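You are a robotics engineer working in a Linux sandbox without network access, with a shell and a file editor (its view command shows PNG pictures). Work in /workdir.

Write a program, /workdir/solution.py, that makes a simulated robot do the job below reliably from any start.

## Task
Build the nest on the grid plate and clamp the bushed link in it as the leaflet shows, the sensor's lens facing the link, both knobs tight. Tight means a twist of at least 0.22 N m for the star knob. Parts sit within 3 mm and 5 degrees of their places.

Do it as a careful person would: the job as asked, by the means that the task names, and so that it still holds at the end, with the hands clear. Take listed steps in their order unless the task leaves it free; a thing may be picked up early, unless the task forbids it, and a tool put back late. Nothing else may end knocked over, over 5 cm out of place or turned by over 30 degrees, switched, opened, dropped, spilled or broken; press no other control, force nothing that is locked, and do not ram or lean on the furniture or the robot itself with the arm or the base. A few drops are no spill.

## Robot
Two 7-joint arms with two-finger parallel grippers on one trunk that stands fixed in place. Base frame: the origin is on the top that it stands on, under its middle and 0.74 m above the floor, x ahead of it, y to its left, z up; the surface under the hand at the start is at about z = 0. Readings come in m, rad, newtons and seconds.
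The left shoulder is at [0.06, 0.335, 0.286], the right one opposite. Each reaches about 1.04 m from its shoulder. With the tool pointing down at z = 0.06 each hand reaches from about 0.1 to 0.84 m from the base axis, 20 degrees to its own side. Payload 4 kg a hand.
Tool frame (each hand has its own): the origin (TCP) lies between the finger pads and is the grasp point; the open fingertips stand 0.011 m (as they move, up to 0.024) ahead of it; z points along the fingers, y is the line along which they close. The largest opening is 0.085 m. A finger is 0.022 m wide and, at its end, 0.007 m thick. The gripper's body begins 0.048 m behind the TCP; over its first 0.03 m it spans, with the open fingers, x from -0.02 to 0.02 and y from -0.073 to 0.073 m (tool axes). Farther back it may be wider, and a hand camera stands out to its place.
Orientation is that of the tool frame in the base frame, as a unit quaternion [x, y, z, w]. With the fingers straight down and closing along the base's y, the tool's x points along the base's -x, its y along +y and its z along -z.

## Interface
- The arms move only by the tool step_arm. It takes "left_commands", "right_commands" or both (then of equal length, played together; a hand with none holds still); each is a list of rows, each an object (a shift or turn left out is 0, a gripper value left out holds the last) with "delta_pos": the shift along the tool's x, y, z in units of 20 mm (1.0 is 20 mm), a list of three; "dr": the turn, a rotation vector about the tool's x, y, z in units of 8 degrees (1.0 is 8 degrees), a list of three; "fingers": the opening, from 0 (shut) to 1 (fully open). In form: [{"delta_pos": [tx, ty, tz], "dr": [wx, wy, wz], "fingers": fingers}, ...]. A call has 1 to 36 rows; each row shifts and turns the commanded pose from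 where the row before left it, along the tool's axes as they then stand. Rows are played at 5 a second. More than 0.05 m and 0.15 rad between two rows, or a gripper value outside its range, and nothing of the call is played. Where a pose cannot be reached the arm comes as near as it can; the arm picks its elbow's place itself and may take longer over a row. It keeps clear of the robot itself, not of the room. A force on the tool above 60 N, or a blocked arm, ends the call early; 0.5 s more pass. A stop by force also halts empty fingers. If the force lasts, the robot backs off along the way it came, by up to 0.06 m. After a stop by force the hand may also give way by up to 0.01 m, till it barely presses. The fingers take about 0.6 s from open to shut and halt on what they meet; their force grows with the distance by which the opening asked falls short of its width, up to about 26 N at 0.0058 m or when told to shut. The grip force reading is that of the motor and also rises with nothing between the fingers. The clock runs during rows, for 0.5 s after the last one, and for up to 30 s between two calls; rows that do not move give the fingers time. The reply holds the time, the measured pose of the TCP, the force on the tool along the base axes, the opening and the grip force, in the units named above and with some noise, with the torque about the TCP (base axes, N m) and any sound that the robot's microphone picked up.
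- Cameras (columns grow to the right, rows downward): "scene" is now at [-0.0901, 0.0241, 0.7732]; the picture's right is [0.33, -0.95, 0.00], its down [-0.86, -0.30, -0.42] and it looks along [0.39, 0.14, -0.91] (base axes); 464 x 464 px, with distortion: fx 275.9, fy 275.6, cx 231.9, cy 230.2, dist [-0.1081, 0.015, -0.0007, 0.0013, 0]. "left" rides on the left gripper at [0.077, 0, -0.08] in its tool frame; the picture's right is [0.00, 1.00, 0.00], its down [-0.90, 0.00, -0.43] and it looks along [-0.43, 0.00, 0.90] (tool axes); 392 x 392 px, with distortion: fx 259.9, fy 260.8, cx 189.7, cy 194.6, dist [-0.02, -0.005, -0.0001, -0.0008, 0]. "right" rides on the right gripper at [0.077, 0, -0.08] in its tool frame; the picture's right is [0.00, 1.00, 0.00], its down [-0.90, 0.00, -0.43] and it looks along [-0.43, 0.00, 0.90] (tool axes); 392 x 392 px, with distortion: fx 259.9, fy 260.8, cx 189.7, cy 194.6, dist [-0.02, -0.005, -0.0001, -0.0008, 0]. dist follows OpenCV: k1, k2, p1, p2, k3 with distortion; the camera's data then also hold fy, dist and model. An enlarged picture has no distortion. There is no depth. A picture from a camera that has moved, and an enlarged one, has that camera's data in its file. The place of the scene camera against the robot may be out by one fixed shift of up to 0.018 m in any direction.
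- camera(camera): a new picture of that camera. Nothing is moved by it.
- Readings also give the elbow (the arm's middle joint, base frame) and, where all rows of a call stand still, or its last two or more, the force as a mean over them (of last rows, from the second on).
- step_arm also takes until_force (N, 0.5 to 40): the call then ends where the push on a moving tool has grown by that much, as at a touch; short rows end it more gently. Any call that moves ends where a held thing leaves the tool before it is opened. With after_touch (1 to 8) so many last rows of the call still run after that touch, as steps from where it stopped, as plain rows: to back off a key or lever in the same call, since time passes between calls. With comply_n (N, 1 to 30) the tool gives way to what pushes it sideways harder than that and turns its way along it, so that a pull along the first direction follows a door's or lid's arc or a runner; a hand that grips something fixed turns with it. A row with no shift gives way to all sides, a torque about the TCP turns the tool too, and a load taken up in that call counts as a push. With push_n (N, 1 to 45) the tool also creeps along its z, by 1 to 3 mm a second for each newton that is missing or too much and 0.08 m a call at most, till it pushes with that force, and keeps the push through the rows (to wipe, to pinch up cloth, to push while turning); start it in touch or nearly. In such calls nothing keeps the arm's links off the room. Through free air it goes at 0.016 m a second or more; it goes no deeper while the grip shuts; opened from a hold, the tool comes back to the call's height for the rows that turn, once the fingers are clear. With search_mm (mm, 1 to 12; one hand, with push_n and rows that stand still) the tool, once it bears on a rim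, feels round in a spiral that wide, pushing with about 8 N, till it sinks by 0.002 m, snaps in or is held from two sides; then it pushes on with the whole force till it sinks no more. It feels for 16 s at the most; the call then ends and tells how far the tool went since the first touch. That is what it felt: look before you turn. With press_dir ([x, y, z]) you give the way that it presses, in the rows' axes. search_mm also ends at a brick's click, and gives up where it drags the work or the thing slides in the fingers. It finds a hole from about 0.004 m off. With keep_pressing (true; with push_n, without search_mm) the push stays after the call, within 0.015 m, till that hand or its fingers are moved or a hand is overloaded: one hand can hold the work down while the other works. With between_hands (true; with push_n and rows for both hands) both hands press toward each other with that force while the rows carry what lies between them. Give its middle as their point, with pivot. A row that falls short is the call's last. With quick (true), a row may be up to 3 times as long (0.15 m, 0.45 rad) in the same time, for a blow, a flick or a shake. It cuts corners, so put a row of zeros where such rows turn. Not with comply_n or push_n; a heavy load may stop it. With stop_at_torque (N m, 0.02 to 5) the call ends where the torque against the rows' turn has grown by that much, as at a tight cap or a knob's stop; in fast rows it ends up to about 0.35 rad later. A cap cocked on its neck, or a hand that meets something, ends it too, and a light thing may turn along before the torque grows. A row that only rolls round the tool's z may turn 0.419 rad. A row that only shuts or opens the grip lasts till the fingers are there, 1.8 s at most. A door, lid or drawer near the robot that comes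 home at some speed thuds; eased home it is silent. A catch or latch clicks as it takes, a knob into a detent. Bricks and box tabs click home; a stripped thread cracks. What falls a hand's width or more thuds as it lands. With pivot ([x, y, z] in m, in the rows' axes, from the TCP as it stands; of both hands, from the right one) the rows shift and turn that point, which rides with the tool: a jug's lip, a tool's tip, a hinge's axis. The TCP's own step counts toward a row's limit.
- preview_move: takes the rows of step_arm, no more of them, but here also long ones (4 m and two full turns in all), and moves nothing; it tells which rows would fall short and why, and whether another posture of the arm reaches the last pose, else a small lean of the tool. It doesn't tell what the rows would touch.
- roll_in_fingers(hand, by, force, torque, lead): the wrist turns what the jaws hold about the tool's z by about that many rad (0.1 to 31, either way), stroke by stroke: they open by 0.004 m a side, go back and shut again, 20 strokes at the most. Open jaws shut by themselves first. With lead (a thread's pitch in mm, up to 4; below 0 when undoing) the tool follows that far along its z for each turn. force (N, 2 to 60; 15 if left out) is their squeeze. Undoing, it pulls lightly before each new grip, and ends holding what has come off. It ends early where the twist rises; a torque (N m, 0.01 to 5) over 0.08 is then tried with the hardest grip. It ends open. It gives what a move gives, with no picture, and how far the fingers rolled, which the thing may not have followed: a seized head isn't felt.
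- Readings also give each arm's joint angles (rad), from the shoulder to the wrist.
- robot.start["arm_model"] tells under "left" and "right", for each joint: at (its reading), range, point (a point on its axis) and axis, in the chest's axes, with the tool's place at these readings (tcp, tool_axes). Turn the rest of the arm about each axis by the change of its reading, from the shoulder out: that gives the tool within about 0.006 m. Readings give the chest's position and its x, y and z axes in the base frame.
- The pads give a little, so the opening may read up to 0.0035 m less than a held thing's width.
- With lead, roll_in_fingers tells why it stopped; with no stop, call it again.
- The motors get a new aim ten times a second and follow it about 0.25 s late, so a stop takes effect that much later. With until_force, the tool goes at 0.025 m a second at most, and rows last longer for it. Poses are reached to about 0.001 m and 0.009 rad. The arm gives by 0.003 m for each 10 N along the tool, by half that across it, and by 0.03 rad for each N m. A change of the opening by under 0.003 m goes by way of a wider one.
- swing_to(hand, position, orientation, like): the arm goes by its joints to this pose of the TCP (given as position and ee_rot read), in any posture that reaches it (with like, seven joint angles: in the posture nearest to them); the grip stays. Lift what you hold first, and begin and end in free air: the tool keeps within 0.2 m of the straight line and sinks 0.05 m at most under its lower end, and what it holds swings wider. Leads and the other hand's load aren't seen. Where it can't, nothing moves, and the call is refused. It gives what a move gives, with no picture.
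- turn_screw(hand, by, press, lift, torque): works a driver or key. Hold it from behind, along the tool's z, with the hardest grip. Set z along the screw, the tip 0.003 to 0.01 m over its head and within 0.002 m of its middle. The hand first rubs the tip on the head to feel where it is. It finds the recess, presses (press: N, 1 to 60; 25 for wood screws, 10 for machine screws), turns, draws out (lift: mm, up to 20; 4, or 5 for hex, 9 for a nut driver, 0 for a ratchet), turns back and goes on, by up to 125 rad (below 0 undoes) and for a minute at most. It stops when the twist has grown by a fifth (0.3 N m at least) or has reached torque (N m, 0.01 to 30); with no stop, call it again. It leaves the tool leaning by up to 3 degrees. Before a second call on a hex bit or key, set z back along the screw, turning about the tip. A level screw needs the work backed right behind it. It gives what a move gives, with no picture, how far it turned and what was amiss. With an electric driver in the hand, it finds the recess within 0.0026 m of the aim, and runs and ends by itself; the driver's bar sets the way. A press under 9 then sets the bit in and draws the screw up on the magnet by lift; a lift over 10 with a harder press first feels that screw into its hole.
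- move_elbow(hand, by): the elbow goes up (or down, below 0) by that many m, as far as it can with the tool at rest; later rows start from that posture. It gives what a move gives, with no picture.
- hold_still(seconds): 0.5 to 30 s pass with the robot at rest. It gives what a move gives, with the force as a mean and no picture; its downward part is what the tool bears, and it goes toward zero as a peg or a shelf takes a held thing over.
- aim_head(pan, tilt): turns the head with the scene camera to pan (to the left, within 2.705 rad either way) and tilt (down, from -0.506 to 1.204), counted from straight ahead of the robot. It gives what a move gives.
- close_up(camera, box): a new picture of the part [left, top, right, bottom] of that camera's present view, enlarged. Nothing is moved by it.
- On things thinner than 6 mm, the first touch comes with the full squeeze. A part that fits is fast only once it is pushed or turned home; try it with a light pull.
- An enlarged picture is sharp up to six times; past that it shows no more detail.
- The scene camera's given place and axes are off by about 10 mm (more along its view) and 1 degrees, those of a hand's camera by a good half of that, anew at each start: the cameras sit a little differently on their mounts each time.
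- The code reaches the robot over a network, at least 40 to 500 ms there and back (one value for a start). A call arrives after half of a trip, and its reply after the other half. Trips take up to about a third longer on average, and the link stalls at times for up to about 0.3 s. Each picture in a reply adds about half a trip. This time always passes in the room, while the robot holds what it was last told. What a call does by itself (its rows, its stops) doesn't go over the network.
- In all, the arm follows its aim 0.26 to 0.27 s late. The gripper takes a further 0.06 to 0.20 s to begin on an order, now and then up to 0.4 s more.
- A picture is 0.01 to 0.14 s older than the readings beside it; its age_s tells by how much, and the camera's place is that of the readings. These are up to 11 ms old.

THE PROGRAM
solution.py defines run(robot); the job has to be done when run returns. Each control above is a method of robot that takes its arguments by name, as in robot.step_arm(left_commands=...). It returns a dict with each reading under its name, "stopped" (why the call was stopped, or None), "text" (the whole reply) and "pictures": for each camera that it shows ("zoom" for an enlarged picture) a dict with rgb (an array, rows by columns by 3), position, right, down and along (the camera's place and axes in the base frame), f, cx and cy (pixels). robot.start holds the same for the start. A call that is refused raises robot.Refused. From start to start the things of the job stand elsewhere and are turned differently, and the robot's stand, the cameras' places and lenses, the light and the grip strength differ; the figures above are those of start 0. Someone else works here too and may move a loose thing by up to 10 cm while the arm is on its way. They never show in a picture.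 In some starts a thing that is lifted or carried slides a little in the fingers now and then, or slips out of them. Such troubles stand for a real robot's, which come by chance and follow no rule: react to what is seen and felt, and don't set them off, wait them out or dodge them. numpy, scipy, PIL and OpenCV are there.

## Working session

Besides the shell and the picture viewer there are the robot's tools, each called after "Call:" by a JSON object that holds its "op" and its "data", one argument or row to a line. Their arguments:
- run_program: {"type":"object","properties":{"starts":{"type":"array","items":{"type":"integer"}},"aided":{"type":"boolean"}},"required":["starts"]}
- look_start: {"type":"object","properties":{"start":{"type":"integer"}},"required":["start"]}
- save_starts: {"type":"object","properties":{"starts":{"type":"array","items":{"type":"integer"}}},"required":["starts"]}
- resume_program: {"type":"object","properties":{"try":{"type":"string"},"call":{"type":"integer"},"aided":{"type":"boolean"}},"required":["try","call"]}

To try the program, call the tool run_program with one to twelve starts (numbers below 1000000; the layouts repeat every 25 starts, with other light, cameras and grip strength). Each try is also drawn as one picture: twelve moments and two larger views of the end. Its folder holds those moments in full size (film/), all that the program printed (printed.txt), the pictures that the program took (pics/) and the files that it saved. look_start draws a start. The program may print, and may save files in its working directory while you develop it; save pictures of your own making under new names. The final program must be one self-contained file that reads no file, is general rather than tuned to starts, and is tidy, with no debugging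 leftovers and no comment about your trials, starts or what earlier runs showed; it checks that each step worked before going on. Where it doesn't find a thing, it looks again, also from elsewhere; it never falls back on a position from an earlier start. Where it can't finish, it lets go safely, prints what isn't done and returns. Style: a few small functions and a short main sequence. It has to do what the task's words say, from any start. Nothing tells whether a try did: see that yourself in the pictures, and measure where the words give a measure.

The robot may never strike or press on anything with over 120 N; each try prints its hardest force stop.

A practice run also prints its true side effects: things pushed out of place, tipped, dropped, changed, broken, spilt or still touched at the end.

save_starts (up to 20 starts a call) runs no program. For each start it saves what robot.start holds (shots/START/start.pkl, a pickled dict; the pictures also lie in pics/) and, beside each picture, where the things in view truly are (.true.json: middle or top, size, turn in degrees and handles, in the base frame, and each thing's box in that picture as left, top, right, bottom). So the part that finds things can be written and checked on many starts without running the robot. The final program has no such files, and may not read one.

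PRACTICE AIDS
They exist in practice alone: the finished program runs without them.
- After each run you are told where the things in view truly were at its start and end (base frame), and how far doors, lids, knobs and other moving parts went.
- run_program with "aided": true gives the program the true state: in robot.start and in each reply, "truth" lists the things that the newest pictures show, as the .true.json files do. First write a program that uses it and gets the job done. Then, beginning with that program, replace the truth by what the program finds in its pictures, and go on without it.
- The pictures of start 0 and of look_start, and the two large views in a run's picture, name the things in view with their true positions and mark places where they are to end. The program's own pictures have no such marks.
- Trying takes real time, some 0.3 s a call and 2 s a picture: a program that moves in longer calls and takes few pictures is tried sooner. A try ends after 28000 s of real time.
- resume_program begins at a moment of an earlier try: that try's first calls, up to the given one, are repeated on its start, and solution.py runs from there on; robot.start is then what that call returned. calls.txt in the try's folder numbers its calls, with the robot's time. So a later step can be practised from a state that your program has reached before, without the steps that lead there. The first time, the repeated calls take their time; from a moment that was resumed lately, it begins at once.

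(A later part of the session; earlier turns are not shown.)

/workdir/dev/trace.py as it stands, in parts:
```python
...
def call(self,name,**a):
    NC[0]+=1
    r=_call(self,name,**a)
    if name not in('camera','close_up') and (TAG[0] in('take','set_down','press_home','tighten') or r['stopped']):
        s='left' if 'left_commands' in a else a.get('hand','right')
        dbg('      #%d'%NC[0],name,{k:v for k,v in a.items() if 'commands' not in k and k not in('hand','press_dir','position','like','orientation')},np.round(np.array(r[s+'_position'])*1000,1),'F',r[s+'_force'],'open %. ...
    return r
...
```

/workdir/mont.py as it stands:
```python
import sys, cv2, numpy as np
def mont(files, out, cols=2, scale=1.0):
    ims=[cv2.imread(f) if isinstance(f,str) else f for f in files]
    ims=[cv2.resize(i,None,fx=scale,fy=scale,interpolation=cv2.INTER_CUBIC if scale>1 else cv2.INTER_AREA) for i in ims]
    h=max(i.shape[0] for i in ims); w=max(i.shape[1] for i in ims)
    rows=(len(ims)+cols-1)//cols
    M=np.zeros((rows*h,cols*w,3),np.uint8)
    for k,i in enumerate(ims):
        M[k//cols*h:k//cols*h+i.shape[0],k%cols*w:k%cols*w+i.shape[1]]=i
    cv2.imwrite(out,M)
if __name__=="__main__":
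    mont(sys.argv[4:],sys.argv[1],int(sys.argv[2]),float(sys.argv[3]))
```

Call:
{"op": "run_program", "data": {
  "starts": [92,93,94,95,96,97]
}}

```text
start 92: the program ran to its end; ended at 1706 s after 822 calls; force stops 0; side effects: none; picture: runs/047_start92/film.png
truly, at the start (base frame, m): rest pad middle [0.236, 0.485, 0.019], turned -130.0 degrees; rest pad middle [0.15, 0.223, 0.019], turned -110.0 degrees; rest pad middle [0.505, 0.531, 0.019], turned 40.0 degrees; part sensor middle [0.426, 0.462, 0.03], turned -162.0 degrees; locating pin middle [0.189, 0.645, 0.03], turned 55.0 degrees; locating pin middle [0.427, 0.594, 0.017], turned -70.0 degrees; heel post middle [0.478, 0.329, 0.027], turned -95.0 degrees; heel post middle [0.486, 0.378, 0.027], turned 44.0 degrees; alloy link middle [0.19, -0.024, 0.017], turned 101.0 degrees; orange bush middle [0.481, 0.475, 0.018], turned -10.0 degrees; clamp strap middle [0.307, -0.023, 0.006], turned 22.0 degrees; thick washer middle [0.451, 0.594, 0.011], turned -80.0 degrees; clamp strap middle [0.465, -0.235, 0.006], turned -65.0 degrees; thick washer middle [0.454, 0.534, 0.011], turned -85.0 degrees; star knob middle [0.392, 0.017, 0.011], turned 163.0 degrees; star knob middle [0.34, -0.153, 0.011], turned -168.0 degrees
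truly, at the end (base frame, m): rest pad middle [0.305, 0.3, 0.037], turned -160.0 degrees; rest pad middle [0.305, 0.2, 0.037], turned -140.0 degrees; rest pad middle [0.255, 0.25, 0.037], turned -16.0 degrees; part sensor middle [0.355, 0.35, 0.048], turned -90.0 degrees; alloy link middle [0.284, 0.25, 0.073], turned -90.0 degrees; orange bush middle [0.304, 0.25, 0.081], turned -70.0 degrees; clamp strap middle [0.354, 0.299, 0.078], turned 90.0 degrees; thick washer middle [0.355, 0.2, 0.087], turned -23.0 degrees; clamp strap middle [0.355, 0.2, 0.078], turned -90.0 degrees; star knob middle [0.355, 0.3, 0.101], turned 133.0 degrees; star knob middle [0.355, 0.2, 0.101], turned 158.0 degrees; figure seven punch middle [0.309, -0.72, 0.03], turned -90.0 degrees; figure eight punch middle [0.309, -0.76, 0.03], turned -90.0 degrees; blue parts board middle [0.325, 0.545, 0.011], turned -90.0 degrees; figure one punch middle [0.361, -0.72, 0.03], turned -90.0 degrees; figure two punch middle [0.361, -0.76, 0.03], turned -90.0 degrees
Another go at the pad: the pad slipped out of the fingers
A pad is in its place.
A pad is in its place.
A pad is in its place.
A pin is in its place.
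Another go at the pin: the pin slipped out of the fingers
Trying another viewpoint: the left arm was held up: stopped (left hand): the held thing left the tool; the commanded pose is now the measured one
The washer is no longer where it was.
A pin is in its place.
A post is in its place.
A post is in its place.
A sensor is in its place.
A link is in its place.
A bush is in its place.
A strap is in its place.
A strap is in its place.
A washer is in its place.
Another go at the washer: the washer slipped out of the fingers
Trying another viewpoint: swing_to was refused: it found no way there; nothing moved
Another go at the washer: swing_to was refused: it found no way there; nothing moved
A washer is in its place.
The knob bears a twist of 0.62 N m.
A knob is in its place.
Another go at the knob: the fingers did not close on the knob
The knob bears a twist of 0.59 N m.
A knob is in its place.
The nest is built and both knobs are tight.

start 93: the program ran to its end; ended at 1127 s after 503 calls; force stops 0; side effects: none; picture: runs/047_start93/film.png
truly, at the start (base frame, m): rest pad middle [0.173, 0.302, 0.019], turned 58.0 degrees; rest pad middle [0.258, 0.638, 0.019], turned 130.0 degrees; rest pad middle [0.379, 0.382, 0.019], turned 58.0 degrees; part sensor middle [0.537, 0.392, 0.03], turned -88.0 degrees; locating pin middle [0.447, 0.382, 0.03], turned -104.0 degrees; locating pin middle [0.127, 0.274, 0.03], turned -114.0 degrees; heel post middle [0.346, 0.504, 0.027], turned 150.0 degrees; heel post middle [0.366, 0.579, 0.027], turned -120.0 degrees; alloy link middle [0.218, -0.143, 0.017], turned 84.0 degrees; orange bush middle [0.462, 0.485, 0.018], turned -110.0 degrees; clamp strap middle [0.365, -0.107, 0.006], turned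 37.0 degrees; thick washer middle [0.387, 0.494, 0.011], turned -88.0 degrees; clamp strap middle [0.436, -0.248, 0.006], turned -22.0 degrees; thick washer middle [0.388, 0.434, 0.011], turned -88.0 degrees; star knob middle [0.537, -0.134, 0.011], turned -73.0 degrees; star knob middle [0.275, -0.306, 0.011], turned 163.0 degrees
truly, at the end (base frame, m): part sensor middle [0.305, 0.25, 0.048], turned -90.0 degrees; locating pin middle [0.255, 0.05, 0.048], turned -133.0 degrees; locating pin middle [0.255, 0.25, 0.048], turned -84.0 degrees; heel post middle [0.355, 0.2, 0.045], turned 135.0 degrees; heel post middle [0.355, 0.1, 0.045], turned 151.0 degrees; alloy link middle [0.236, 0.15, 0.073], turned -90.0 degrees; orange bush middle [0.256, 0.15, 0.081], turned -123.0 degrees; clamp strap middle [0.305, 0.2, 0.078], turned 90.0 degrees; clamp strap middle [0.305, 0.099, 0.078], turned 90.0 degrees; thick washer middle [0.305, 0.1, 0.087], turned -178.0 degrees; star knob middle [0.305, 0.1, 0.101], turned -91.0 degrees; star knob middle [0.305, 0.2, 0.101], turned 177.0 degrees; blue parts board middle [0.275, 0.445, 0.011], turned -90.0 degrees; washer stand middle [0.388, 0.464, 0.006], turned -88.0 degrees
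A pad is in its place.
A pad is in its place.
A pad is in its place.
A pin is in its place.
A pin is in its place.
A post is in its place.
A post is in its place.
A sensor is in its place.
A link is in its place.
The bush is no longer where it was.
Another go at the bush: the bush is not where it was
Another go at the bush: the bush slipped out of the fingers
Trying another viewpoint: the left arm was held up: stopped (left hand): the held thing left the tool; the commanded pose is now the measured one
A bush is in its place.
A strap is in its place.
A strap is in its place.
A washer is in its place.
A washer is in its place.
The knob bears a twist of 0.59 N m.
A knob is in its place.
The knob bears a twist of 0.60 N m.
A knob is in its place.
The nest is built and both knobs are tight.

start 94: the program ran to its end; ended at 1123 s after 502 calls; force stops 0; side effects: none; picture: runs/047_start94/film.png
truly, at the start (base frame, m): rest pad middle [0.304, 0.356, 0.019], turned 21.0 degrees; rest pad middle [0.198, 0.252, 0.019], turned -107.0 degrees; rest pad middle [0.564, 0.588, 0.019], turned -129.0 degrees; part sensor middle [0.572, 0.417, 0.03], turned -73.0 degrees; locating pin middle [0.521, 0.419, 0.03], turned 172.0 degrees; locating pin middle [0.163, 0.169, 0.03], turned -36.0 degrees; alloy link middle [0.225, -0.058, 0.017], turned -72.0 degrees; orange bush middle [0.443, 0.657, 0.018], turned -49.0 degrees; clamp strap middle [0.376, -0.112, 0.006], turned 161.0 degrees; thick washer middle [0.467, 0.445, 0.011], turned -89.0 degrees; clamp strap middle [0.472, 0.014, 0.006], turned 25.0 degrees; thick washer middle [0.468, 0.385, 0.011], turned -89.0 degrees; star knob middle [0.545, -0.225, 0.011], turned -65.0 degrees;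 star knob middle [0.494, -0.084, 0.011], turned -3.0 degrees; blue parts board middle [0.325, 0.495, 0.011], turned -90.0 degrees; washer stand middle [0.468, 0.415, 0.006], turned -89.0 degrees
truly, at the end (base frame, m): rest pad middle [0.305, 0.15, 0.037], turned 141.0 degrees; part sensor middle [0.355, 0.3, 0.048], turned -90.0 degrees; locating pin middle [0.305, 0.1, 0.048], turned -22.0 degrees; heel post middle [0.405, 0.15, 0.045], turned 60.0 degrees; alloy link middle [0.284, 0.2, 0.073], turned -90.0 degrees; orange bush middle [0.305, 0.2, 0.081], turned -63.0 degrees; clamp strap middle [0.355, 0.149, 0.078], turned -90.0 degrees; clamp strap middle [0.356, 0.249, 0.078], turned 90.0 degrees; thick washer middle [0.356, 0.15, 0.087], turned -133.0 degrees; star knob middle [0.355, 0.15, 0.101], turned -96.0 degrees; star knob middle [0.355, 0.25, 0.101], turned -25.0 degrees; blue parts board middle [0.325, 0.495, 0.011], turned -90.0 degrees
A pad is in its place.
A pad is in its place.
A pad is in its place.
A pin is in its place.
A pin is in its place.
A post is in its place.
A post is in its place.
A sensor is in its place.
A link is in its place.
A bush is in its place.
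A strap is in its place.
A strap is in its place.
A washer is in its place.
A washer is in its place.
The knob bears a twist of 0.60 N m.
A knob is in its place.
The knob bears a twist of 0.61 N m.
A knob is in its place.
The nest is built and both knobs are tight.

start 95: the program ran to its end; ended at 1411 s after 520 calls; force stops 0; side effects: none; picture: runs/047_start95/film.png
truly, at the start (base frame, m): rest pad middle [0.478, 0.336, 0.019], turned 130.0 degrees; rest pad middle [0.153, 0.312, 0.019], turned 10.0 degrees; rest pad middle [0.502, 0.467, 0.019], turned 146.0 degrees; part sensor middle [0.207, 0.602, 0.03], turned 79.0 degrees; locating pin middle [0.517, 0.555, 0.03], turned -131.0 degrees; locating pin middle [0.177, 0.255, 0.03], turned 153.0 degrees; heel post middle [0.52, 0.602, 0.027], turned 54.0 degrees; heel post middle [0.471, 0.243, 0.027], turned 103.0 degrees; alloy link middle [0.181, -0.161, 0.017], turned -22.0 degrees; clamp strap middle [0.403, -0.088, 0.006], turned -4.0 degrees; thick washer middle [0.43, 0.579, 0.011], turned -64.0 degrees; clamp strap middle [0.548, -0.146, 0.006], turned -172.0 degrees; thick washer middle [0.457, 0.525, 0.011], turned -64.0 degrees; star knob middle [0.476, 0.006, 0.011], turned -172.0 degrees; star knob middle [0.466, -0.127, 0.011], turned 175.0 degrees; blue parts board middle [0.325, 0.495, 0.011], turned -90.0 degrees
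truly, at the end (base frame, m): part sensor middle [0.355, 0.3, 0.048], turned -90.0 degrees; locating pin middle [0.305, 0.1, 0.048], turned 78.0 degrees; heel post middle [0.405, 0.15, 0.045], turned -22.0 degrees; heel post middle [0.405, 0.25, 0.045], turned 118.0 degrees; alloy link middle [0.285, 0.2, 0.073], turned -90.0 degrees; orange bush middle [0.306, 0.199, 0.081], turned 84.0 degrees; clamp strap middle [0.354, 0.249, 0.078], turned 90.0 degrees; thick washer middle [0.355, 0.149, 0.087], turned -78.0 degrees; clamp strap middle [0.354, 0.15, 0.078], turned -90.0 degrees; star knob middle [0.355, 0.15, 0.101], turned 164.0 degrees; star knob middle [0.355, 0.25, 0.101], turned 99.0 degrees; blue parts board middle [0.325, 0.495, 0.011], turned -90.0 degrees; type block middle [0.335, -0.85, 0.01], turned -90.0 degrees; washer stand middle [0.443, 0.552, 0.006], turned -64.0 degrees
A pad is in its place.
A pad is in its place.
A pad is in its place.
A pin is in its place.
A pin is in its place.
A post is in its place.
A post is in its place.
A sensor is in its place.
A link is in its place.
A bush is in its place.
Another go at the strap: the fingers did not close on the strap
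A strap is in its place.
A strap is in its place.
A washer is in its place.
A washer is in its place.
The knob bears a twist of 0.62 N m.
A knob is in its place.
The knob bears a twist of 0.59 N m.
A knob is in its place.
The nest is built and both knobs are tight.

start 96: the program ran to its end; ended at 1371 s after 593 calls; force stops 0; side effects: none; picture: runs/047_start96/film.png
truly, at the start (base frame, m): rest pad middle [0.618, 0.501, 0.019], turned 161.0 degrees; rest pad middle [0.441, 0.379, 0.019], turned 142.0 degrees; rest pad middle [0.39, 0.644, 0.019], turned 33.0 degrees; part sensor middle [0.308, 0.319, 0.03], turned -94.0 degrees; locating pin middle [0.208, 0.376, 0.03], turned -66.0 degrees; locating pin middle [0.346, 0.593, 0.03], turned -70.0 degrees; heel post middle [0.121, 0.221, 0.027], turned 82.0 degrees; heel post middle [0.132, 0.338, 0.027], turned -69.0 degrees; alloy link middle [0.219, -0.15, 0.017], turned -66.0 degrees; orange bush middle [0.49, 0.249, 0.018], turned 161.0 degrees; clamp strap middle [0.475, -0.168, 0.006], turned 172.0 degrees; thick washer middle [0.502, 0.524, 0.011], turned -96.0 degrees; clamp strap middle [0.384, -0.115, 0.006], turned -13.0 degrees; thick washer middle [0.496, 0.464, 0.011], turned -96.0 degrees; star knob middle [0.415, -0.342, 0.011], turned 60.0 degrees; star knob middle [0.39, -0.281, 0.011], turned -86.0 degrees
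truly, at the end (base frame, m): rest pad middle [0.305, 0.1, 0.037], turned -28.0 degrees; part sensor middle [0.355, 0.25, 0.048], turned -90.0 degrees; locating pin middle [0.305, 0.05, 0.048], turned 126.0 degrees; alloy link middle [0.285, 0.15, 0.073], turned -90.0 degrees; orange bush middle [0.305, 0.15, 0.081], turned 131.0 degrees; clamp strap middle [0.354, 0.199, 0.078], turned -90.0 degrees; thick washer middle [0.355, 0.099, 0.087], turned 173.0 degrees; clamp strap middle [0.355, 0.1, 0.078], turned 91.0 degrees; star knob middle [0.355, 0.1, 0.101], turned 104.0 degrees; star knob middle [0.355, 0.2, 0.101], turned -150.0 degrees; blue parts board middle [0.325, 0.445, 0.011], turned -90.0 degrees; figure one punch middle [0.361, -0.82, 0.03], turned -90.0 degrees; type block middle [0.335, -0.9, 0.01], turned -90.0 degrees
A pad is in its place.
A pad is in its place.
A pad is in its place.
A pin is in its place.
A pin is in its place.
A post is in its place.
A post is in its place.
A sensor is in its place.
A link is in its place.
A bush is in its place.
A strap is in its place.
A strap is in its place.
A washer is in its place.
A washer is in its place.
The knob bears a twist of 0.66 N m.
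A knob is in its place.
The knob bears a twist of 0.66 N m.
A knob is in its place.
The nest is built and both knobs are tight.

start 97: the program ran to its end; ended at 2068 s after 935 calls; force stops 0; side effects: none; picture: runs/047_start97/film.png
truly, at the start (base frame, m): rest pad middle [0.409, 0.729, 0.019], turned -62.0 degrees; rest pad middle [0.386, 0.464, 0.019], turned -20.0 degrees; rest pad middle [0.439, 0.574, 0.019], turned 19.0 degrees; part sensor middle [0.426, 0.228, 0.03], turned 3.0 degrees; locating pin middle [0.146, 0.673, 0.03], turned -140.0 degrees; heel post middle [0.444, 0.306, 0.027], turned -4.0 degrees; alloy link middle [0.153, -0.074, 0.017], turned -86.0 degrees; orange bush middle [0.46, 0.716, 0.018], turned 178.0 degrees; clamp strap middle [0.337, -0.035, 0.006], turned 14.0 degrees; thick washer middle [0.372, 0.657, 0.011], turned -91.0 degrees; clamp strap middle [0.52, -0.016, 0.006], turned 97.0 degrees; thick washer middle [0.371, 0.597, 0.011], turned -91.0 degrees; star knob middle [0.416, 0.061, 0.011], turned -137.0 degrees; star knob middle [0.411, -0.074, 0.011], turned -71.0 degrees; leaflet middle [0.571, 0.278, 0.133], turned -90.0 degrees; washer stand middle [0.372, 0.627, 0.006], turned -91.0 degrees
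truly, at the end (base frame, m): rest pad middle [0.255, 0.2, 0.037], turned -136.0 degrees; part sensor middle [0.305, 0.35, 0.048], turned -90.0 degrees; locating pin middle [0.255, 0.15, 0.048], turned 29.0 degrees; heel post middle [0.355, 0.2, 0.045], turned -34.0 degrees; alloy link middle [0.234, 0.25, 0.073], turned -90.0 degrees; orange bush middle [0.254, 0.25, 0.081], turned 43.0 degrees; clamp strap middle [0.305, 0.3, 0.078], turned 90.0 degrees; thick washer middle [0.306, 0.2, 0.087], turned 127.0 degrees; clamp strap middle [0.305, 0.2, 0.078], turned 90.0 degrees; star knob middle [0.305, 0.2, 0.101], turned 143.0 degrees; star knob middle [0.305, 0.3, 0.101], turned -143.0 degrees; figure seven punch middle [0.259, -0.72, 0.03], turned -90.0 degrees; figure eight punch middle [0.259, -0.76, 0.03], turned -90.0 degrees; blue parts board middle [0.275, 0.545, 0.011], turned -90.0 degrees; figure one punch middle [0.311, -0.72, 0.03], turned -90.0 degrees; figure two punch middle [0.311, -0.76, 0.03], turned -90.0 degrees
Another go at the pad: the pad slipped out of the fingers
A pad is in its place.
A pad is in its place.
Another go at the pad: the pad slipped out of the fingers
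A pad is in its place.
A pin is in its place.
A pin is in its place.
A post is in its place.
A post is in its place.
A sensor is in its place.
A link is in its place.
A bush is in its place.
A strap is in its place.
A strap is in its place.
A washer is in its place.
The washer is no longer where it was.
Another go at the washer: the washer is not where it was
The washer is no longer where it was.
Another go at the washer: the washer is not where it was
Another go at the washer: the washer slipped out of the fingers
The washer is no longer where it was.
Another go at the washer: the washer is not where it was
The washer is no longer where it was.
The washer is no longer where it was.
Another go at the washer: the washer is not where it was
A washer is in its place.
The knob bears a twist of 0.59 N m.
A knob is in its place.
The knob bears a twist of 0.62 N m.
A knob is in its place.
The nest is built and both knobs are tight.
```

View /workdir/runs/047_start97/film.png

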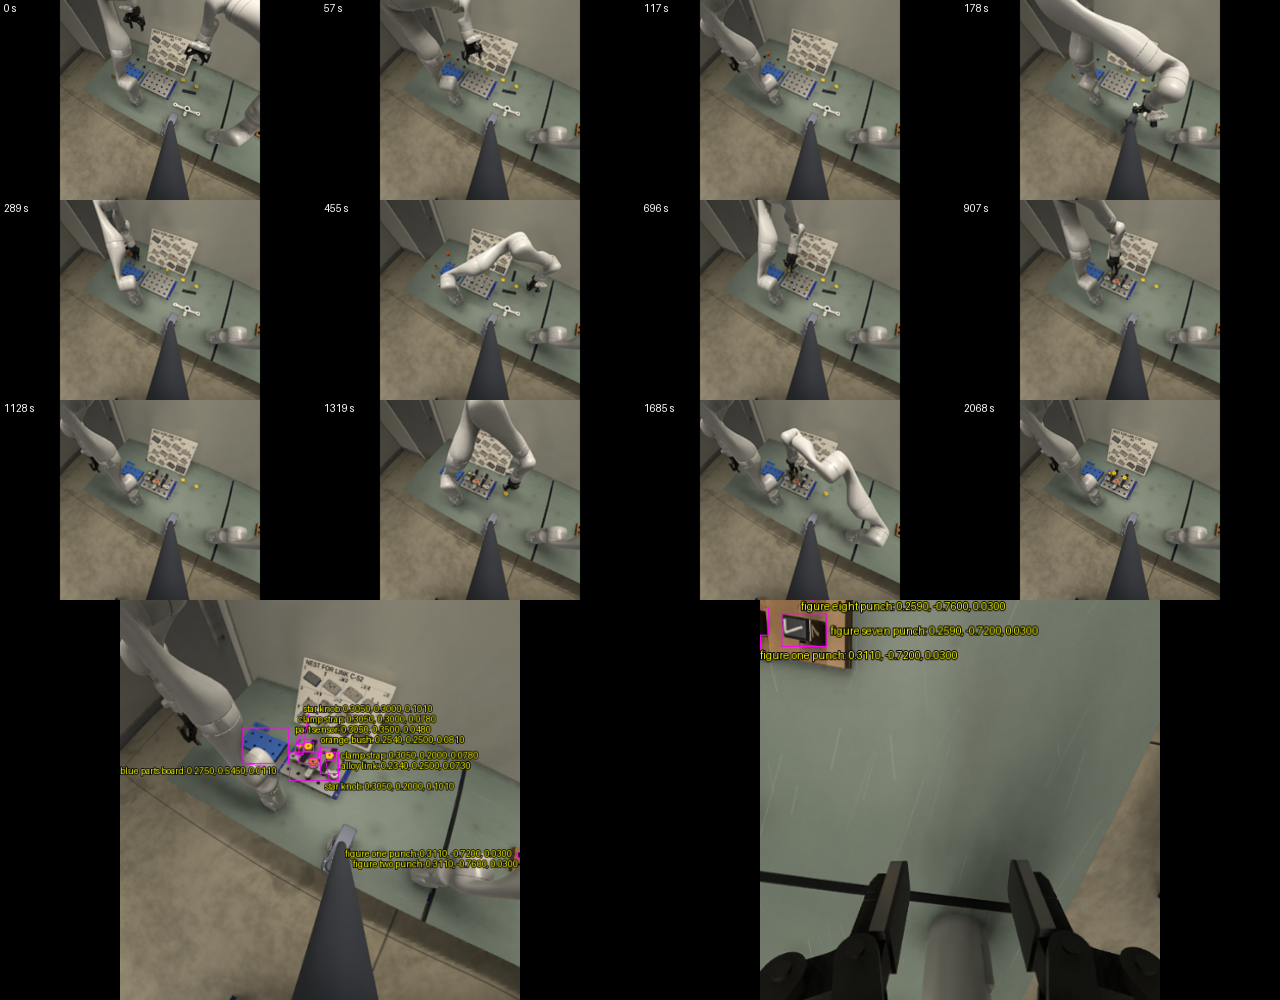

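Call:
{"op": "run_program", "data": {
  "starts": [98,99,100,101,102,103]
}}

```text
start 98: the program ran to its end; ended at 1507 s after 559 calls; force stops 0; side effects: none; picture: runs/048_start98/film.png
truly, at the start (base frame, m): rest pad middle [0.476, 0.579, 0.019], turned -14.0 degrees; rest pad middle [0.533, 0.555, 0.019], turned -105.0 degrees; rest pad middle [0.244, 0.725, 0.019], turned -80.0 degrees; locating pin middle [0.421, 0.295, 0.03], turned -55.0 degrees; locating pin middle [0.093, 0.213, 0.03], turned 82.0 degrees; heel post middle [0.213, 0.412, 0.027], turned -132.0 degrees; alloy link middle [0.25, -0.166, 0.017], turned -74.0 degrees; orange bush middle [0.177, 0.762, 0.018], turned 97.0 degrees; clamp strap middle [0.43, -0.037, 0.006], turned 171.0 degrees; thick washer middle [0.379, 0.607, 0.011], turned -79.0 degrees; clamp strap middle [0.354, -0.019, 0.006], turned 2.0 degrees; thick washer middle [0.39, 0.548, 0.011], turned -79.0 degrees; star knob middle [0.241, 0.034, 0.011], turned 75.0 degrees; star knob middle [0.522, -0.144, 0.011], turned 115.0 degrees; blue parts board middle [0.276, 0.553, 0.011], turned -90.0 degrees; washer stand middle [0.385, 0.578, 0.006], turned -79.0 degrees
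truly, at the end (base frame, m): part sensor middle [0.305, 0.35, 0.048], turned -90.0 degrees; locating pin middle [0.255, 0.15, 0.048], turned -55.0 degrees; heel post middle [0.354, 0.2, 0.045], turned -102.0 degrees; heel post middle [0.355, 0.3, 0.045], turned 3.0 degrees; alloy link middle [0.235, 0.25, 0.073], turned -90.0 degrees; orange bush middle [0.254, 0.249, 0.081], turned 52.0 degrees; clamp strap middle [0.306, 0.299, 0.078], turned -90.0 degrees; clamp strap middle [0.305, 0.2, 0.078], turned 90.0 degrees; thick washer middle [0.305, 0.2, 0.087], turned -94.0 degrees; star knob middle [0.305, 0.2, 0.101], turned 64.0 degrees; star knob middle [0.305, 0.3, 0.101], turned 134.0 degrees; figure seven punch middle [0.259, -0.72, 0.03], turned -90.0 degrees; blue parts board middle [0.276, 0.553, 0.011], turned -90.0 degrees; figure one punch middle [0.311, -0.72, 0.03], turned -90.0 degrees; type block middle [0.285, -0.8, 0.01], turned -90.0 degrees; washer stand middle [0.385, 0.578, 0.006], turned -79.0 degrees
Another go at the pad: the fingers did not close on the pad
A pad is in its place.
A pad is in its place.
A pad is in its place.
A pin is in its place.
A pin is in its place.
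A post is in its place.
A post is in its place.
A sensor is in its place.
A link is in its place.
A bush is in its place.
A strap is in its place.
A strap is in its place.
A washer is in its place.
A washer is in its place.
The knob bears a twist of 0.59 N m.
A knob is in its place.
The knob bears a twist of 0.60 N m.
A knob is in its place.
The nest is built and both knobs are tight.

start 99: the program ran to its end; ended at 1503 s after 673 calls; force stops 0; side effects: none; picture: runs/048_start99/film.png
truly, at the start (base frame, m): rest pad middle [0.415, 0.352, 0.019], turned 50.0 degrees; rest pad middle [0.304, 0.556, 0.019], turned 119.0 degrees; rest pad middle [0.15, 0.238, 0.019], turned 20.0 degrees; part sensor middle [0.267, 0.494, 0.038], turned 112.0 degrees; locating pin middle [0.317, 0.36, 0.03], turned -7.0 degrees; locating pin middle [0.448, 0.49, 0.03], turned -150.0 degrees; heel post middle [0.126, 0.116, 0.027], turned -108.0 degrees; heel post middle [0.484, 0.429, 0.027], turned -107.0 degrees; alloy link middle [0.211, -0.16, 0.017], turned -82.0 degrees; orange bush middle [0.426, 0.195, 0.018], turned -60.0 degrees; clamp strap middle [0.328, -0.111, 0.006], turned -174.0 degrees; thick washer middle [0.392, 0.48, 0.011], turned -113.0 degrees; clamp strap middle [0.387, -0.118, 0.006], turned -1.0 degrees; thick washer middle [0.368, 0.425, 0.011], turned -113.0 degrees; star knob middle [0.338, -0.264, 0.011], turned -143.0 degrees; star knob middle [0.456, -0.221, 0.011], turned 117.0 degrees
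truly, at the end (base frame, m): part sensor middle [0.305, 0.25, 0.048], turned -90.0 degrees; alloy link middle [0.235, 0.15, 0.073], turned -90.0 degrees; orange bush middle [0.255, 0.15, 0.081], turned -44.0 degrees; clamp strap middle [0.305, 0.2, 0.078], turned -90.0 degrees; clamp strap middle [0.305, 0.1, 0.078], turned -90.0 degrees; thick washer middle [0.304, 0.1, 0.087], turned -173.0 degrees; star knob middle [0.305, 0.1, 0.101], turned -110.0 degrees; star knob middle [0.305, 0.2, 0.101], turned 134.0 degrees; blue parts board middle [0.204, 0.469, 0.011], turned -91.0 degrees; washer stand middle [0.38, 0.452, 0.006], turned -113.0 degrees
A pad is in its place.
A pad is in its place.
A pad is in its place.
Another go at the pin: the pin slipped out of the fingers
Trying another viewpoint: the left arm was held up: stopped (left hand): the held thing left the tool; the commanded pose is now the measured one
The bush is no longer where it was.
A pin is in its place.
A pin is in its place.
A post is in its place.
A post is in its place.
Another go at the sensor: the sensor does not show well in the fingers
While freeing the left hand: the sensor slipped out of the fingers
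Trying another viewpoint: the left arm was held up: stopped (left hand): the held thing left the tool; the commanded pose is now the measured one
Another go at the sensor: the fingers did not close on the sensor
A sensor is in its place.
A link is in its place.
A bush is in its place.
A strap is in its place.
A strap is in its place.
A washer is in its place.
A washer is in its place.
The knob bears a twist of 0.53 N m.
A knob is in its place.
The knob bears a twist of 0.57 N m.
A knob is in its place.
The nest is built and both knobs are tight.

start 100: the program ran to its end; ended at 1185 s after 463 calls; force stops 0; side effects: none; picture: runs/048_start100/film.png
truly, at the start (base frame, m): rest pad middle [0.147, 0.374, 0.019], turned -78.0 degrees; rest pad middle [0.247, 0.39, 0.019], turned 144.0 degrees; rest pad middle [0.23, 0.643, 0.019], turned -126.0 degrees; part sensor middle [0.612, 0.585, 0.03], turned -53.0 degrees; locating pin middle [0.56, 0.433, 0.03], turned 92.0 degrees; heel post middle [0.355, 0.356, 0.027], turned -50.0 degrees; heel post middle [0.482, 0.149, 0.027], turned 15.0 degrees; alloy link middle [0.185, -0.186, 0.017], turned -103.0 degrees; orange bush middle [0.325, 0.672, 0.018], turned -85.0 degrees; clamp strap middle [0.542, -0.169, 0.006], turned 42.0 degrees; thick washer middle [0.484, 0.515, 0.011], turned -107.0 degrees; clamp strap middle [0.315, -0.244, 0.006], turned 13.0 degrees; thick washer middle [0.467, 0.458, 0.011], turned -107.0 degrees; star knob middle [0.183, 0.156, 0.011], turned 83.0 degrees; star knob middle [0.416, -0.264, 0.011], turned -97.0 degrees; blue parts board middle [0.325, 0.495, 0.011], turned -90.0 degrees
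truly, at the end (base frame, m): rest pad middle [0.305, 0.15, 0.037], turned -126.0 degrees; part sensor middle [0.355, 0.3, 0.048], turned -90.0 degrees; locating pin middle [0.305, 0.101, 0.048], turned -59.0 degrees; heel post middle [0.404, 0.15, 0.045], turned 46.0 degrees; alloy link middle [0.284, 0.201, 0.073], turned -90.0 degrees; orange bush middle [0.304, 0.2, 0.081], turned 125.0 degrees; clamp strap middle [0.355, 0.15, 0.078], turned 90.0 degrees; thick washer middle [0.355, 0.15, 0.087], turned 178.0 degrees; clamp strap middle [0.356, 0.25, 0.078], turned 90.0 degrees; star knob middle [0.355, 0.15, 0.101], turned 2.0 degrees; star knob middle [0.355, 0.25, 0.101], turned 155.0 degrees; blue parts board middle [0.325, 0.495, 0.011], turned -90.0 degrees; type block middle [0.335, -0.85, 0.01], turned -90.0 degrees; washer stand middle [0.475, 0.486, 0.006], turned -107.0 degrees
A pad is in its place.
A pad is in its place.
A pad is in its place.
A pin is in its place.
A pin is in its place.
A post is in its place.
A post is in its place.
A sensor is in its place.
A link is in its place.
A bush is in its place.
A strap is in its place.
A strap is in its place.
A washer is in its place.
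A washer is in its place.
The knob bears a twist of 0.60 N m.
A knob is in its place.
The knob bears a twist of 0.63 N m.
A knob is in its place.
The nest is built and both knobs are tight.

start 101: the program ran to its end; ended at 1259 s after 501 calls; force stops 0; side effects: none; picture: runs/048_start101/film.png
truly, at the start (base frame, m): rest pad middle [0.498, 0.483, 0.019], turned -109.0 degrees; rest pad middle [0.151, 0.358, 0.019], turned 40.0 degrees; part sensor middle [0.49, 0.182, 0.03], turned 119.0 degrees; locating pin middle [0.47, 0.303, 0.03], turned 52.0 degrees; locating pin middle [0.572, 0.485, 0.03], turned -151.0 degrees; heel post middle [0.483, 0.382, 0.027], turned -78.0 degrees; heel post middle [0.168, 0.188, 0.027], turned -56.0 degrees; alloy link middle [0.177, -0.151, 0.017], turned 60.0 degrees; orange bush middle [0.189, 0.241, 0.018], turned -12.0 degrees; clamp strap middle [0.358, -0.079, 0.006], turned -4.0 degrees; thick washer middle [0.424, 0.469, 0.011], turned -97.0 degrees; clamp strap middle [0.448, -0.064, 0.006], turned -49.0 degrees; thick washer middle [0.416, 0.409, 0.011], turned -97.0 degrees; star knob middle [0.466, -0.217, 0.011], turned 13.0 degrees; star knob middle [0.353, -0.228, 0.011], turned 163.0 degrees; leaflet middle [0.622, 0.161, 0.133], turned -89.0 degrees
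truly, at the end (base frame, m): rest pad middle [0.304, 0.1, 0.037], turned -139.0 degrees; part sensor middle [0.355, 0.25, 0.048], turned -90.0 degrees; heel post middle [0.405, 0.1, 0.045], turned -49.0 degrees; heel post middle [0.405, 0.2, 0.045], turned -101.0 degrees; alloy link middle [0.284, 0.15, 0.073], turned -90.0 degrees; orange bush middle [0.305, 0.149, 0.081], turned -26.0 degrees; clamp strap middle [0.355, 0.099, 0.078], turned -90.0 degrees; clamp strap middle [0.355, 0.2, 0.078], turned -90.0 degrees; thick washer middle [0.355, 0.1, 0.087], turned -113.0 degrees; star knob middle [0.355, 0.1, 0.101], turned -68.0 degrees; star knob middle [0.355, 0.2, 0.101], turned 94.0 degrees; blue parts board middle [0.325, 0.445, 0.011], turned -90.0 degrees; figure one punch middle [0.361, -0.82, 0.03], turned -90.0 degrees; type block middle [0.335, -0.9, 0.01], turned -90.0 degrees; washer stand middle [0.42, 0.439, 0.006], turned -97.0 degrees
A pad is in its place.
A pad is in its place.
A pad is in its place.
A pin is in its place.
A pin is in its place.
A post is in its place.
A post is in its place.
A sensor is in its place.
A link is in its place.
A bush is in its place.
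Another go at the strap: the strap slipped out of the fingers
A strap is in its place.
A strap is in its place.
A washer is in its place.
A washer is in its place.
The knob bears a twist of 0.58 N m.
A knob is in its place.
The knob bears a twist of 0.61 N m.
A knob is in its place.
The nest is built and both knobs are tight.

start 102: the program ran to its end; ended at 1228 s after 516 calls; force stops 0; side effects: none; picture: runs/048_start102/film.png
truly, at the start (base frame, m): rest pad middle [0.264, 0.307, 0.019], turned -45.0 degrees; rest pad middle [0.401, 0.584, 0.019], turned 8.0 degrees; rest pad middle [0.463, 0.395, 0.019], turned 142.0 degrees; part sensor middle [0.422, 0.235, 0.03], turned 112.0 degrees; locating pin middle [0.515, 0.427, 0.03], turned 65.0 degrees; locating pin middle [0.45, 0.522, 0.03], turned -169.0 degrees; heel post middle [0.156, 0.363, 0.027], turned 10.0 degrees; heel post middle [0.116, 0.274, 0.027], turned -90.0 degrees; alloy link middle [0.299, -0.186, 0.017], turned -101.0 degrees; orange bush middle [0.428, 0.308, 0.018], turned 49.0 degrees; clamp strap middle [0.156, -0.124, 0.006], turned -22.0 degrees; thick washer middle [0.396, 0.529, 0.011], turned -96.0 degrees; clamp strap middle [0.401, -0.059, 0.006], turned 0.0 degrees; thick washer middle [0.39, 0.469, 0.011], turned -96.0 degrees; star knob middle [0.131, 0.154, 0.011], turned -34.0 degrees; star knob middle [0.406, -0.176, 0.011], turned 49.0 degrees
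truly, at the end (base frame, m): part sensor middle [0.305, 0.25, 0.048], turned -90.0 degrees; locating pin middle [0.255, 0.05, 0.048], turned -70.0 degrees; locating pin middle [0.255, 0.25, 0.048], turned -124.0 degrees; alloy link middle [0.235, 0.15, 0.073], turned -90.0 degrees; orange bush middle [0.255, 0.149, 0.081], turned 34.0 degrees; clamp strap middle [0.305, 0.2, 0.078], turned 90.0 degrees; clamp strap middle [0.305, 0.099, 0.078], turned -90.0 degrees; thick washer middle [0.305, 0.1, 0.087], turned -112.0 degrees; star knob middle [0.305, 0.1, 0.101], turned -131.0 degrees; star knob middle [0.305, 0.2, 0.101], turned 51.0 degrees; blue parts board middle [0.275, 0.445, 0.011], turned -90.0 degrees; washer stand middle [0.393, 0.499, 0.006], turned -96.0 degrees
A pad is in its place.
A pad is in its place.
A pad is in its place.
A pin is in its place.
A pin is in its place.
A post is in its place.
A post is in its place.
A sensor is in its place.
A link is in its place.
A bush is in its place.
A strap is in its place.
Another go at the strap: the fingers did not close on the strap
A strap is in its place.
A washer is in its place.
A washer is in its place.
The knob bears a twist of 0.63 N m.
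A knob is in its place.
The knob bears a twist of 0.61 N m.
A knob is in its place.
The nest is built and both knobs are tight.

start 103: the program ran to its end; ended at 1292 s after 560 calls; force stops 0; side effects: none; picture: runs/048_start103/film.png
truly, at the start (base frame, m): rest pad middle [0.403, 0.641, 0.019], turned -32.0 degrees; rest pad middle [0.455, 0.398, 0.019], turned 150.0 degrees; rest pad middle [0.385, 0.371, 0.019], turned -156.0 degrees; locating pin middle [0.512, 0.522, 0.03], turned -46.0 degrees; locating pin middle [0.354, 0.653, 0.012], turned 4.0 degrees; heel post middle [0.209, 0.678, 0.027], turned -116.0 degrees; heel post middle [0.475, 0.666, 0.027], turned 45.0 degrees; alloy link middle [0.191, -0.027, 0.017], turned -72.0 degrees; orange bush middle [0.463, 0.173, 0.018], turned -148.0 degrees; clamp strap middle [0.379, -0.104, 0.006], turned -176.0 degrees; thick washer middle [0.46, 0.532, 0.011], turned -94.0 degrees; clamp strap middle [0.596, -0.144, 0.006], turned -72.0 degrees; thick washer middle [0.455, 0.472, 0.011], turned -94.0 degrees; star knob middle [0.438, -0.097, 0.011], turned -120.0 degrees; star knob middle [0.45, -0.206, 0.011], turned 121.0 degrees; blue parts board middle [0.325, 0.495, 0.011], turned -90.0 degrees
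truly, at the end (base frame, m): rest pad middle [0.305, 0.15, 0.037], turned -77.0 degrees; part sensor middle [0.355, 0.3, 0.048], turned -90.0 degrees; locating pin middle [0.305, 0.101, 0.048], turned -121.0 degrees; heel post middle [0.405, 0.15, 0.045], turned 140.0 degrees; alloy link middle [0.285, 0.201, 0.073], turned -90.0 degrees; orange bush middle [0.306, 0.201, 0.081], turned -119.0 degrees; clamp strap middle [0.355, 0.25, 0.078], turned -90.0 degrees; clamp strap middle [0.355, 0.149, 0.078], turned -90.0 degrees; thick washer middle [0.355, 0.15, 0.087], turned -8.0 degrees; star knob middle [0.355, 0.25, 0.101], turned 157.0 degrees; star knob middle [0.355, 0.15, 0.101], turned 81.0 degrees; blue parts board middle [0.325, 0.495, 0.011], turned -90.0 degrees; washer stand middle [0.458, 0.502, 0.006], turned -94.0 degrees
The pad is no longer where it was.
Another go at the pad: the pad is not where it was
A pad is in its place.
A pad is in its place.
A pad is in its place.
A pin is in its place.
A pin is in its place.
Another go at the post: the post slipped out of the fingers
A post is in its place.
A post is in its place.
A sensor is in its place.
A link is in its place.
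A bush is in its place.
A strap is in its place.
A strap is in its place.
A washer is in its place.
A washer is in its place.
The knob bears a twist of 0.59 N m.
A knob is in its place.
The knob bears a twist of 0.59 N m.
A knob is in its place.
The nest is built and both knobs are tight.
```

```bash
cd /workdir && python3 - <<'E'
import cv2,glob,json,numpy as np
from mont import mont
for s in (24,49,74,99):
    for f in glob.glob(f'shots/{s}/pics/*.true.json'):
        print(s,[(t['name'],t['centre']) for t in json.load(open(f))['things'] if 'board' in t['name'] or 'sensor' in t['name']])
fs=sorted(glob.glob('runs/048_start99/pics/*.png'))
sel=[]
for i,f in enumerate(fs):
    j=json.load(open(f[:-4]+'.json')); p=np.array(j['position'])
    im=cv2.imread(f); h,w=im.shape[:2]
    d=np.array(j['along'])+np.array(j['right'])*(w/2-j['cx'])/j['f']+np.array(j['down'])*(h/2-j['cy'])/j['f']; d/=np.linalg.norm(d)
    q=np.array([.267,.494,.04])-p
    if np.linalg.norm(np.cross(q,d))<.012 and np.linalg.norm(q)<.25: sel.append((i,f.split('/')[-1]))
print(len(fs),sel)
i0=sel[0][0] if len(sel)==1 else [i for i,_ in sel if i>150][0]
ims=[]
for f in fs[i0-1:i0+19]:
    im=cv2.resize(cv2.imread(f),(320,320)); cv2.putText(im,f.split('/')[-1],(3,14),0,0.5,(0,255,255),1); ims.append(im)
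mont(ims,'v/s99.png',5)
E
```

```text
169 [(45, '085_zoom.png'), (46, '088_zoom.png'), (99, '333_left.png'), (100, '334_zoom.png'), (104, '349_zoom.png'), (106, '362_right.png'), (111, '380_zoom.png'), (114, '390_zoom.png')]Traceback (most recent call last):
  File "<stdin>", line 15, in <module>
IndexError: list index out of range
```

View /workdir/v/s99.png

```text
The path /workdir/v/s99.png does not exist. Please provide a valid path.
```

```bash
cd /workdir && python3 - <<'E'
import cv2,glob,json,numpy as np
from mont import mont
fs=sorted(glob.glob('runs/048_start99/pics/*.png'))
ims=[]
for f in fs[99:119]:
    im=cv2.resize(cv2.imread(f),(300,300)); cv2.putText(im,f.split('/')[-1],(3,14),0,0.5,(0,255,255),1); ims.append(im)
mont(ims,'v/s99.png',5)
E
grep -h "sensor" runs/017_start24/debug.txt runs/020_start49/debug.txt | grep "NOTE\|study\|next_plan plan" | cut -c1-200 | grep -v "\[\] \[" | head; grep -i sensor runs/034_start74/printed.txt
```

```text
  160   110  32 study scene [stand[379.5 452.2   5.2] l0 h67, pin[317. 360.  30.] l0 h0, washer[368.  424.3  11. ] l0 h0, pad[304.8 555.5  19. ] l0 h0, washer[392.1 479.7  11. ] l0 h0, pin[448.8 489.5
  185   110  34 study scene [bush[427.  195.4  17.2] l0 h0] ['board', 'link', 'strap', 'knob', 'sensor', 'pad', 'post']
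  228   110  37 study scene [board[204.3 468.4  11. ] l0 h89, pad[150.5 237.9  19. ] l0 h0, post[125.9 115.7  27. ] l0 h0] ['link', 'strap', 'knob', 'sensor']
  257   110  40 study scene [strap[ 327.3 -111.1    6. ] l0 h6, strap[ 386.8 -117.8    6. ] l0 h179, knob[ 455.  -220.6   11. ] l0 h27] ['link', 'knob', 'sensor']
  271   110  40 study scene [link[ 211.1 -159.6   17. ] l0 h-82] ['knob', 'sensor']
  281   110  41 study scene [knob[ 337.9 -263.3   11. ] l0 h6] ['sensor']
  818   548  82 < next_plan plan sensor[267.9 494.4  37.7] l3 h112 left cost 3.9 hold 3.1 slant 9 w22 open 32
  869   590  87 NOTE A sensor is in its place.
  133   123  32 study scene [stand[379.  453.2   5.2] l0 h67, washer[367.7 425.6  11. ] l0 h0, pin[316.7 360.8  30. ] l0 h0, washer[391.5 480.6  11. ] l0 h0, pad[414.5 352.8  19. ] l0 h0, pin[448.3 49
  147   123  34 study scene [bush[426.9 196.4  17.2] l0 h0] ['board', 'link', 'strap', 'knob', 'sensor', 'pad', 'post']
A sensor is in its place.
```

View /workdir/v/s99.png

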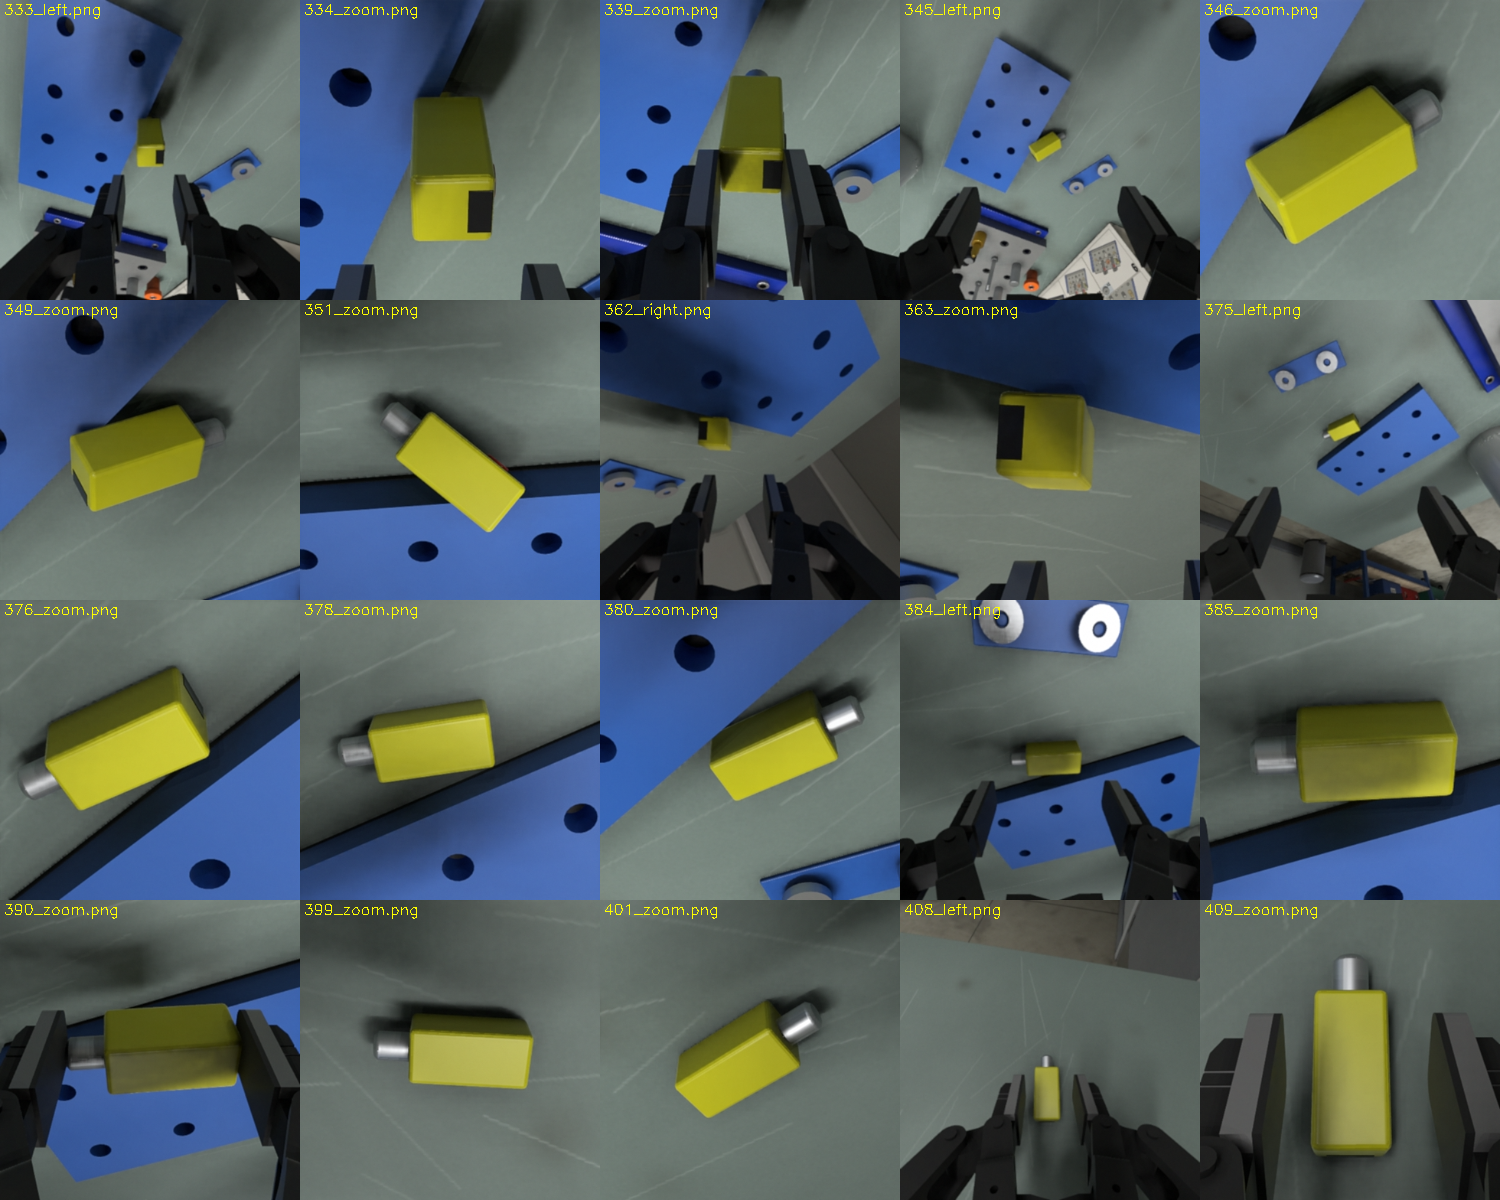

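```bash
cd /workdir && cat dev/miss.py | head -30; python3 - <<'E'
import cv2,glob,json,numpy as np
from mont import mont
def pics(run):
    calls=[l.split() for l in open(f'runs/{run}/calls.txt')]
    calls=[c for c in calls if c and c[0].isdigit()]
    shots=[(int(c[0]),float(c[1])) for c in calls if c[-1] in('camera','close_up')]
    fs=[f for f in sorted(glob.glob(f'runs/{run}/pics/*.png'),key=lambda f:int(f.split('/')[-1].split('_')[0])) if '/000_' not in f]
    return calls,shots,fs
calls,shots,fs=pics('047_start97'); print(len(shots),len(fs))
sel=[(f,t) for f,(n,t) in zip(fs,shots) if 905<t<1560]
print(len(sel))
ims=[]
for f,t in sel[::max(1,len(sel)//80+1)][:80]:
    im=cv2.resize(cv2.imread(f),(170,170),interpolation=cv2.INTER_AREA); cv2.putText(im,'%s %d'%(f.split('/')[-1][:5],t),(3,12),0,0.4,(0,255,255),1); ims.append(im)
mont(ims,'v/w97.png',10)
E
```

```text
import sys,os
from PIL import Image,ImageDraw
rows=[]
for run in sys.argv[1:]:
    calls=[l.split() for l in open(f'runs/{run}/calls.txt') if l[0].isdigit()]
    pics=sorted(p for p in os.listdir(f'runs/{run}/pics') if p.endswith('png') and not p.startswith('000'))
    idx=[i for i,c in enumerate(calls) if c[3] in('camera','close_up')]
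    print(run,len(pics),len(idx))
    names=[c[3] for c in calls]
    for k,i in enumerate(idx):
        if names[i+1:i+6]==['step_arm']*5 and names[i+6] not in('step_arm','close_up','roll_in_fingers'):
            print('  miss at call',calls[i],pics[k]); rows.append((run,pics[k-2:k+4]))
M=Image.new('RGB',(6*260,260*len(rows)))
for r,(run,ps) in enumerate(rows):
    for c,p in enumerate(ps):
        im=Image.open(f'runs/{run}/pics/{p}').convert('RGB').resize((260,260)); ImageDraw.Draw(im).text((4,4),run[-2:]+' '+p,fill='red'); M.paste(im,(c*260,r*260))
M.save('v/miss.png')
366 366
186
```

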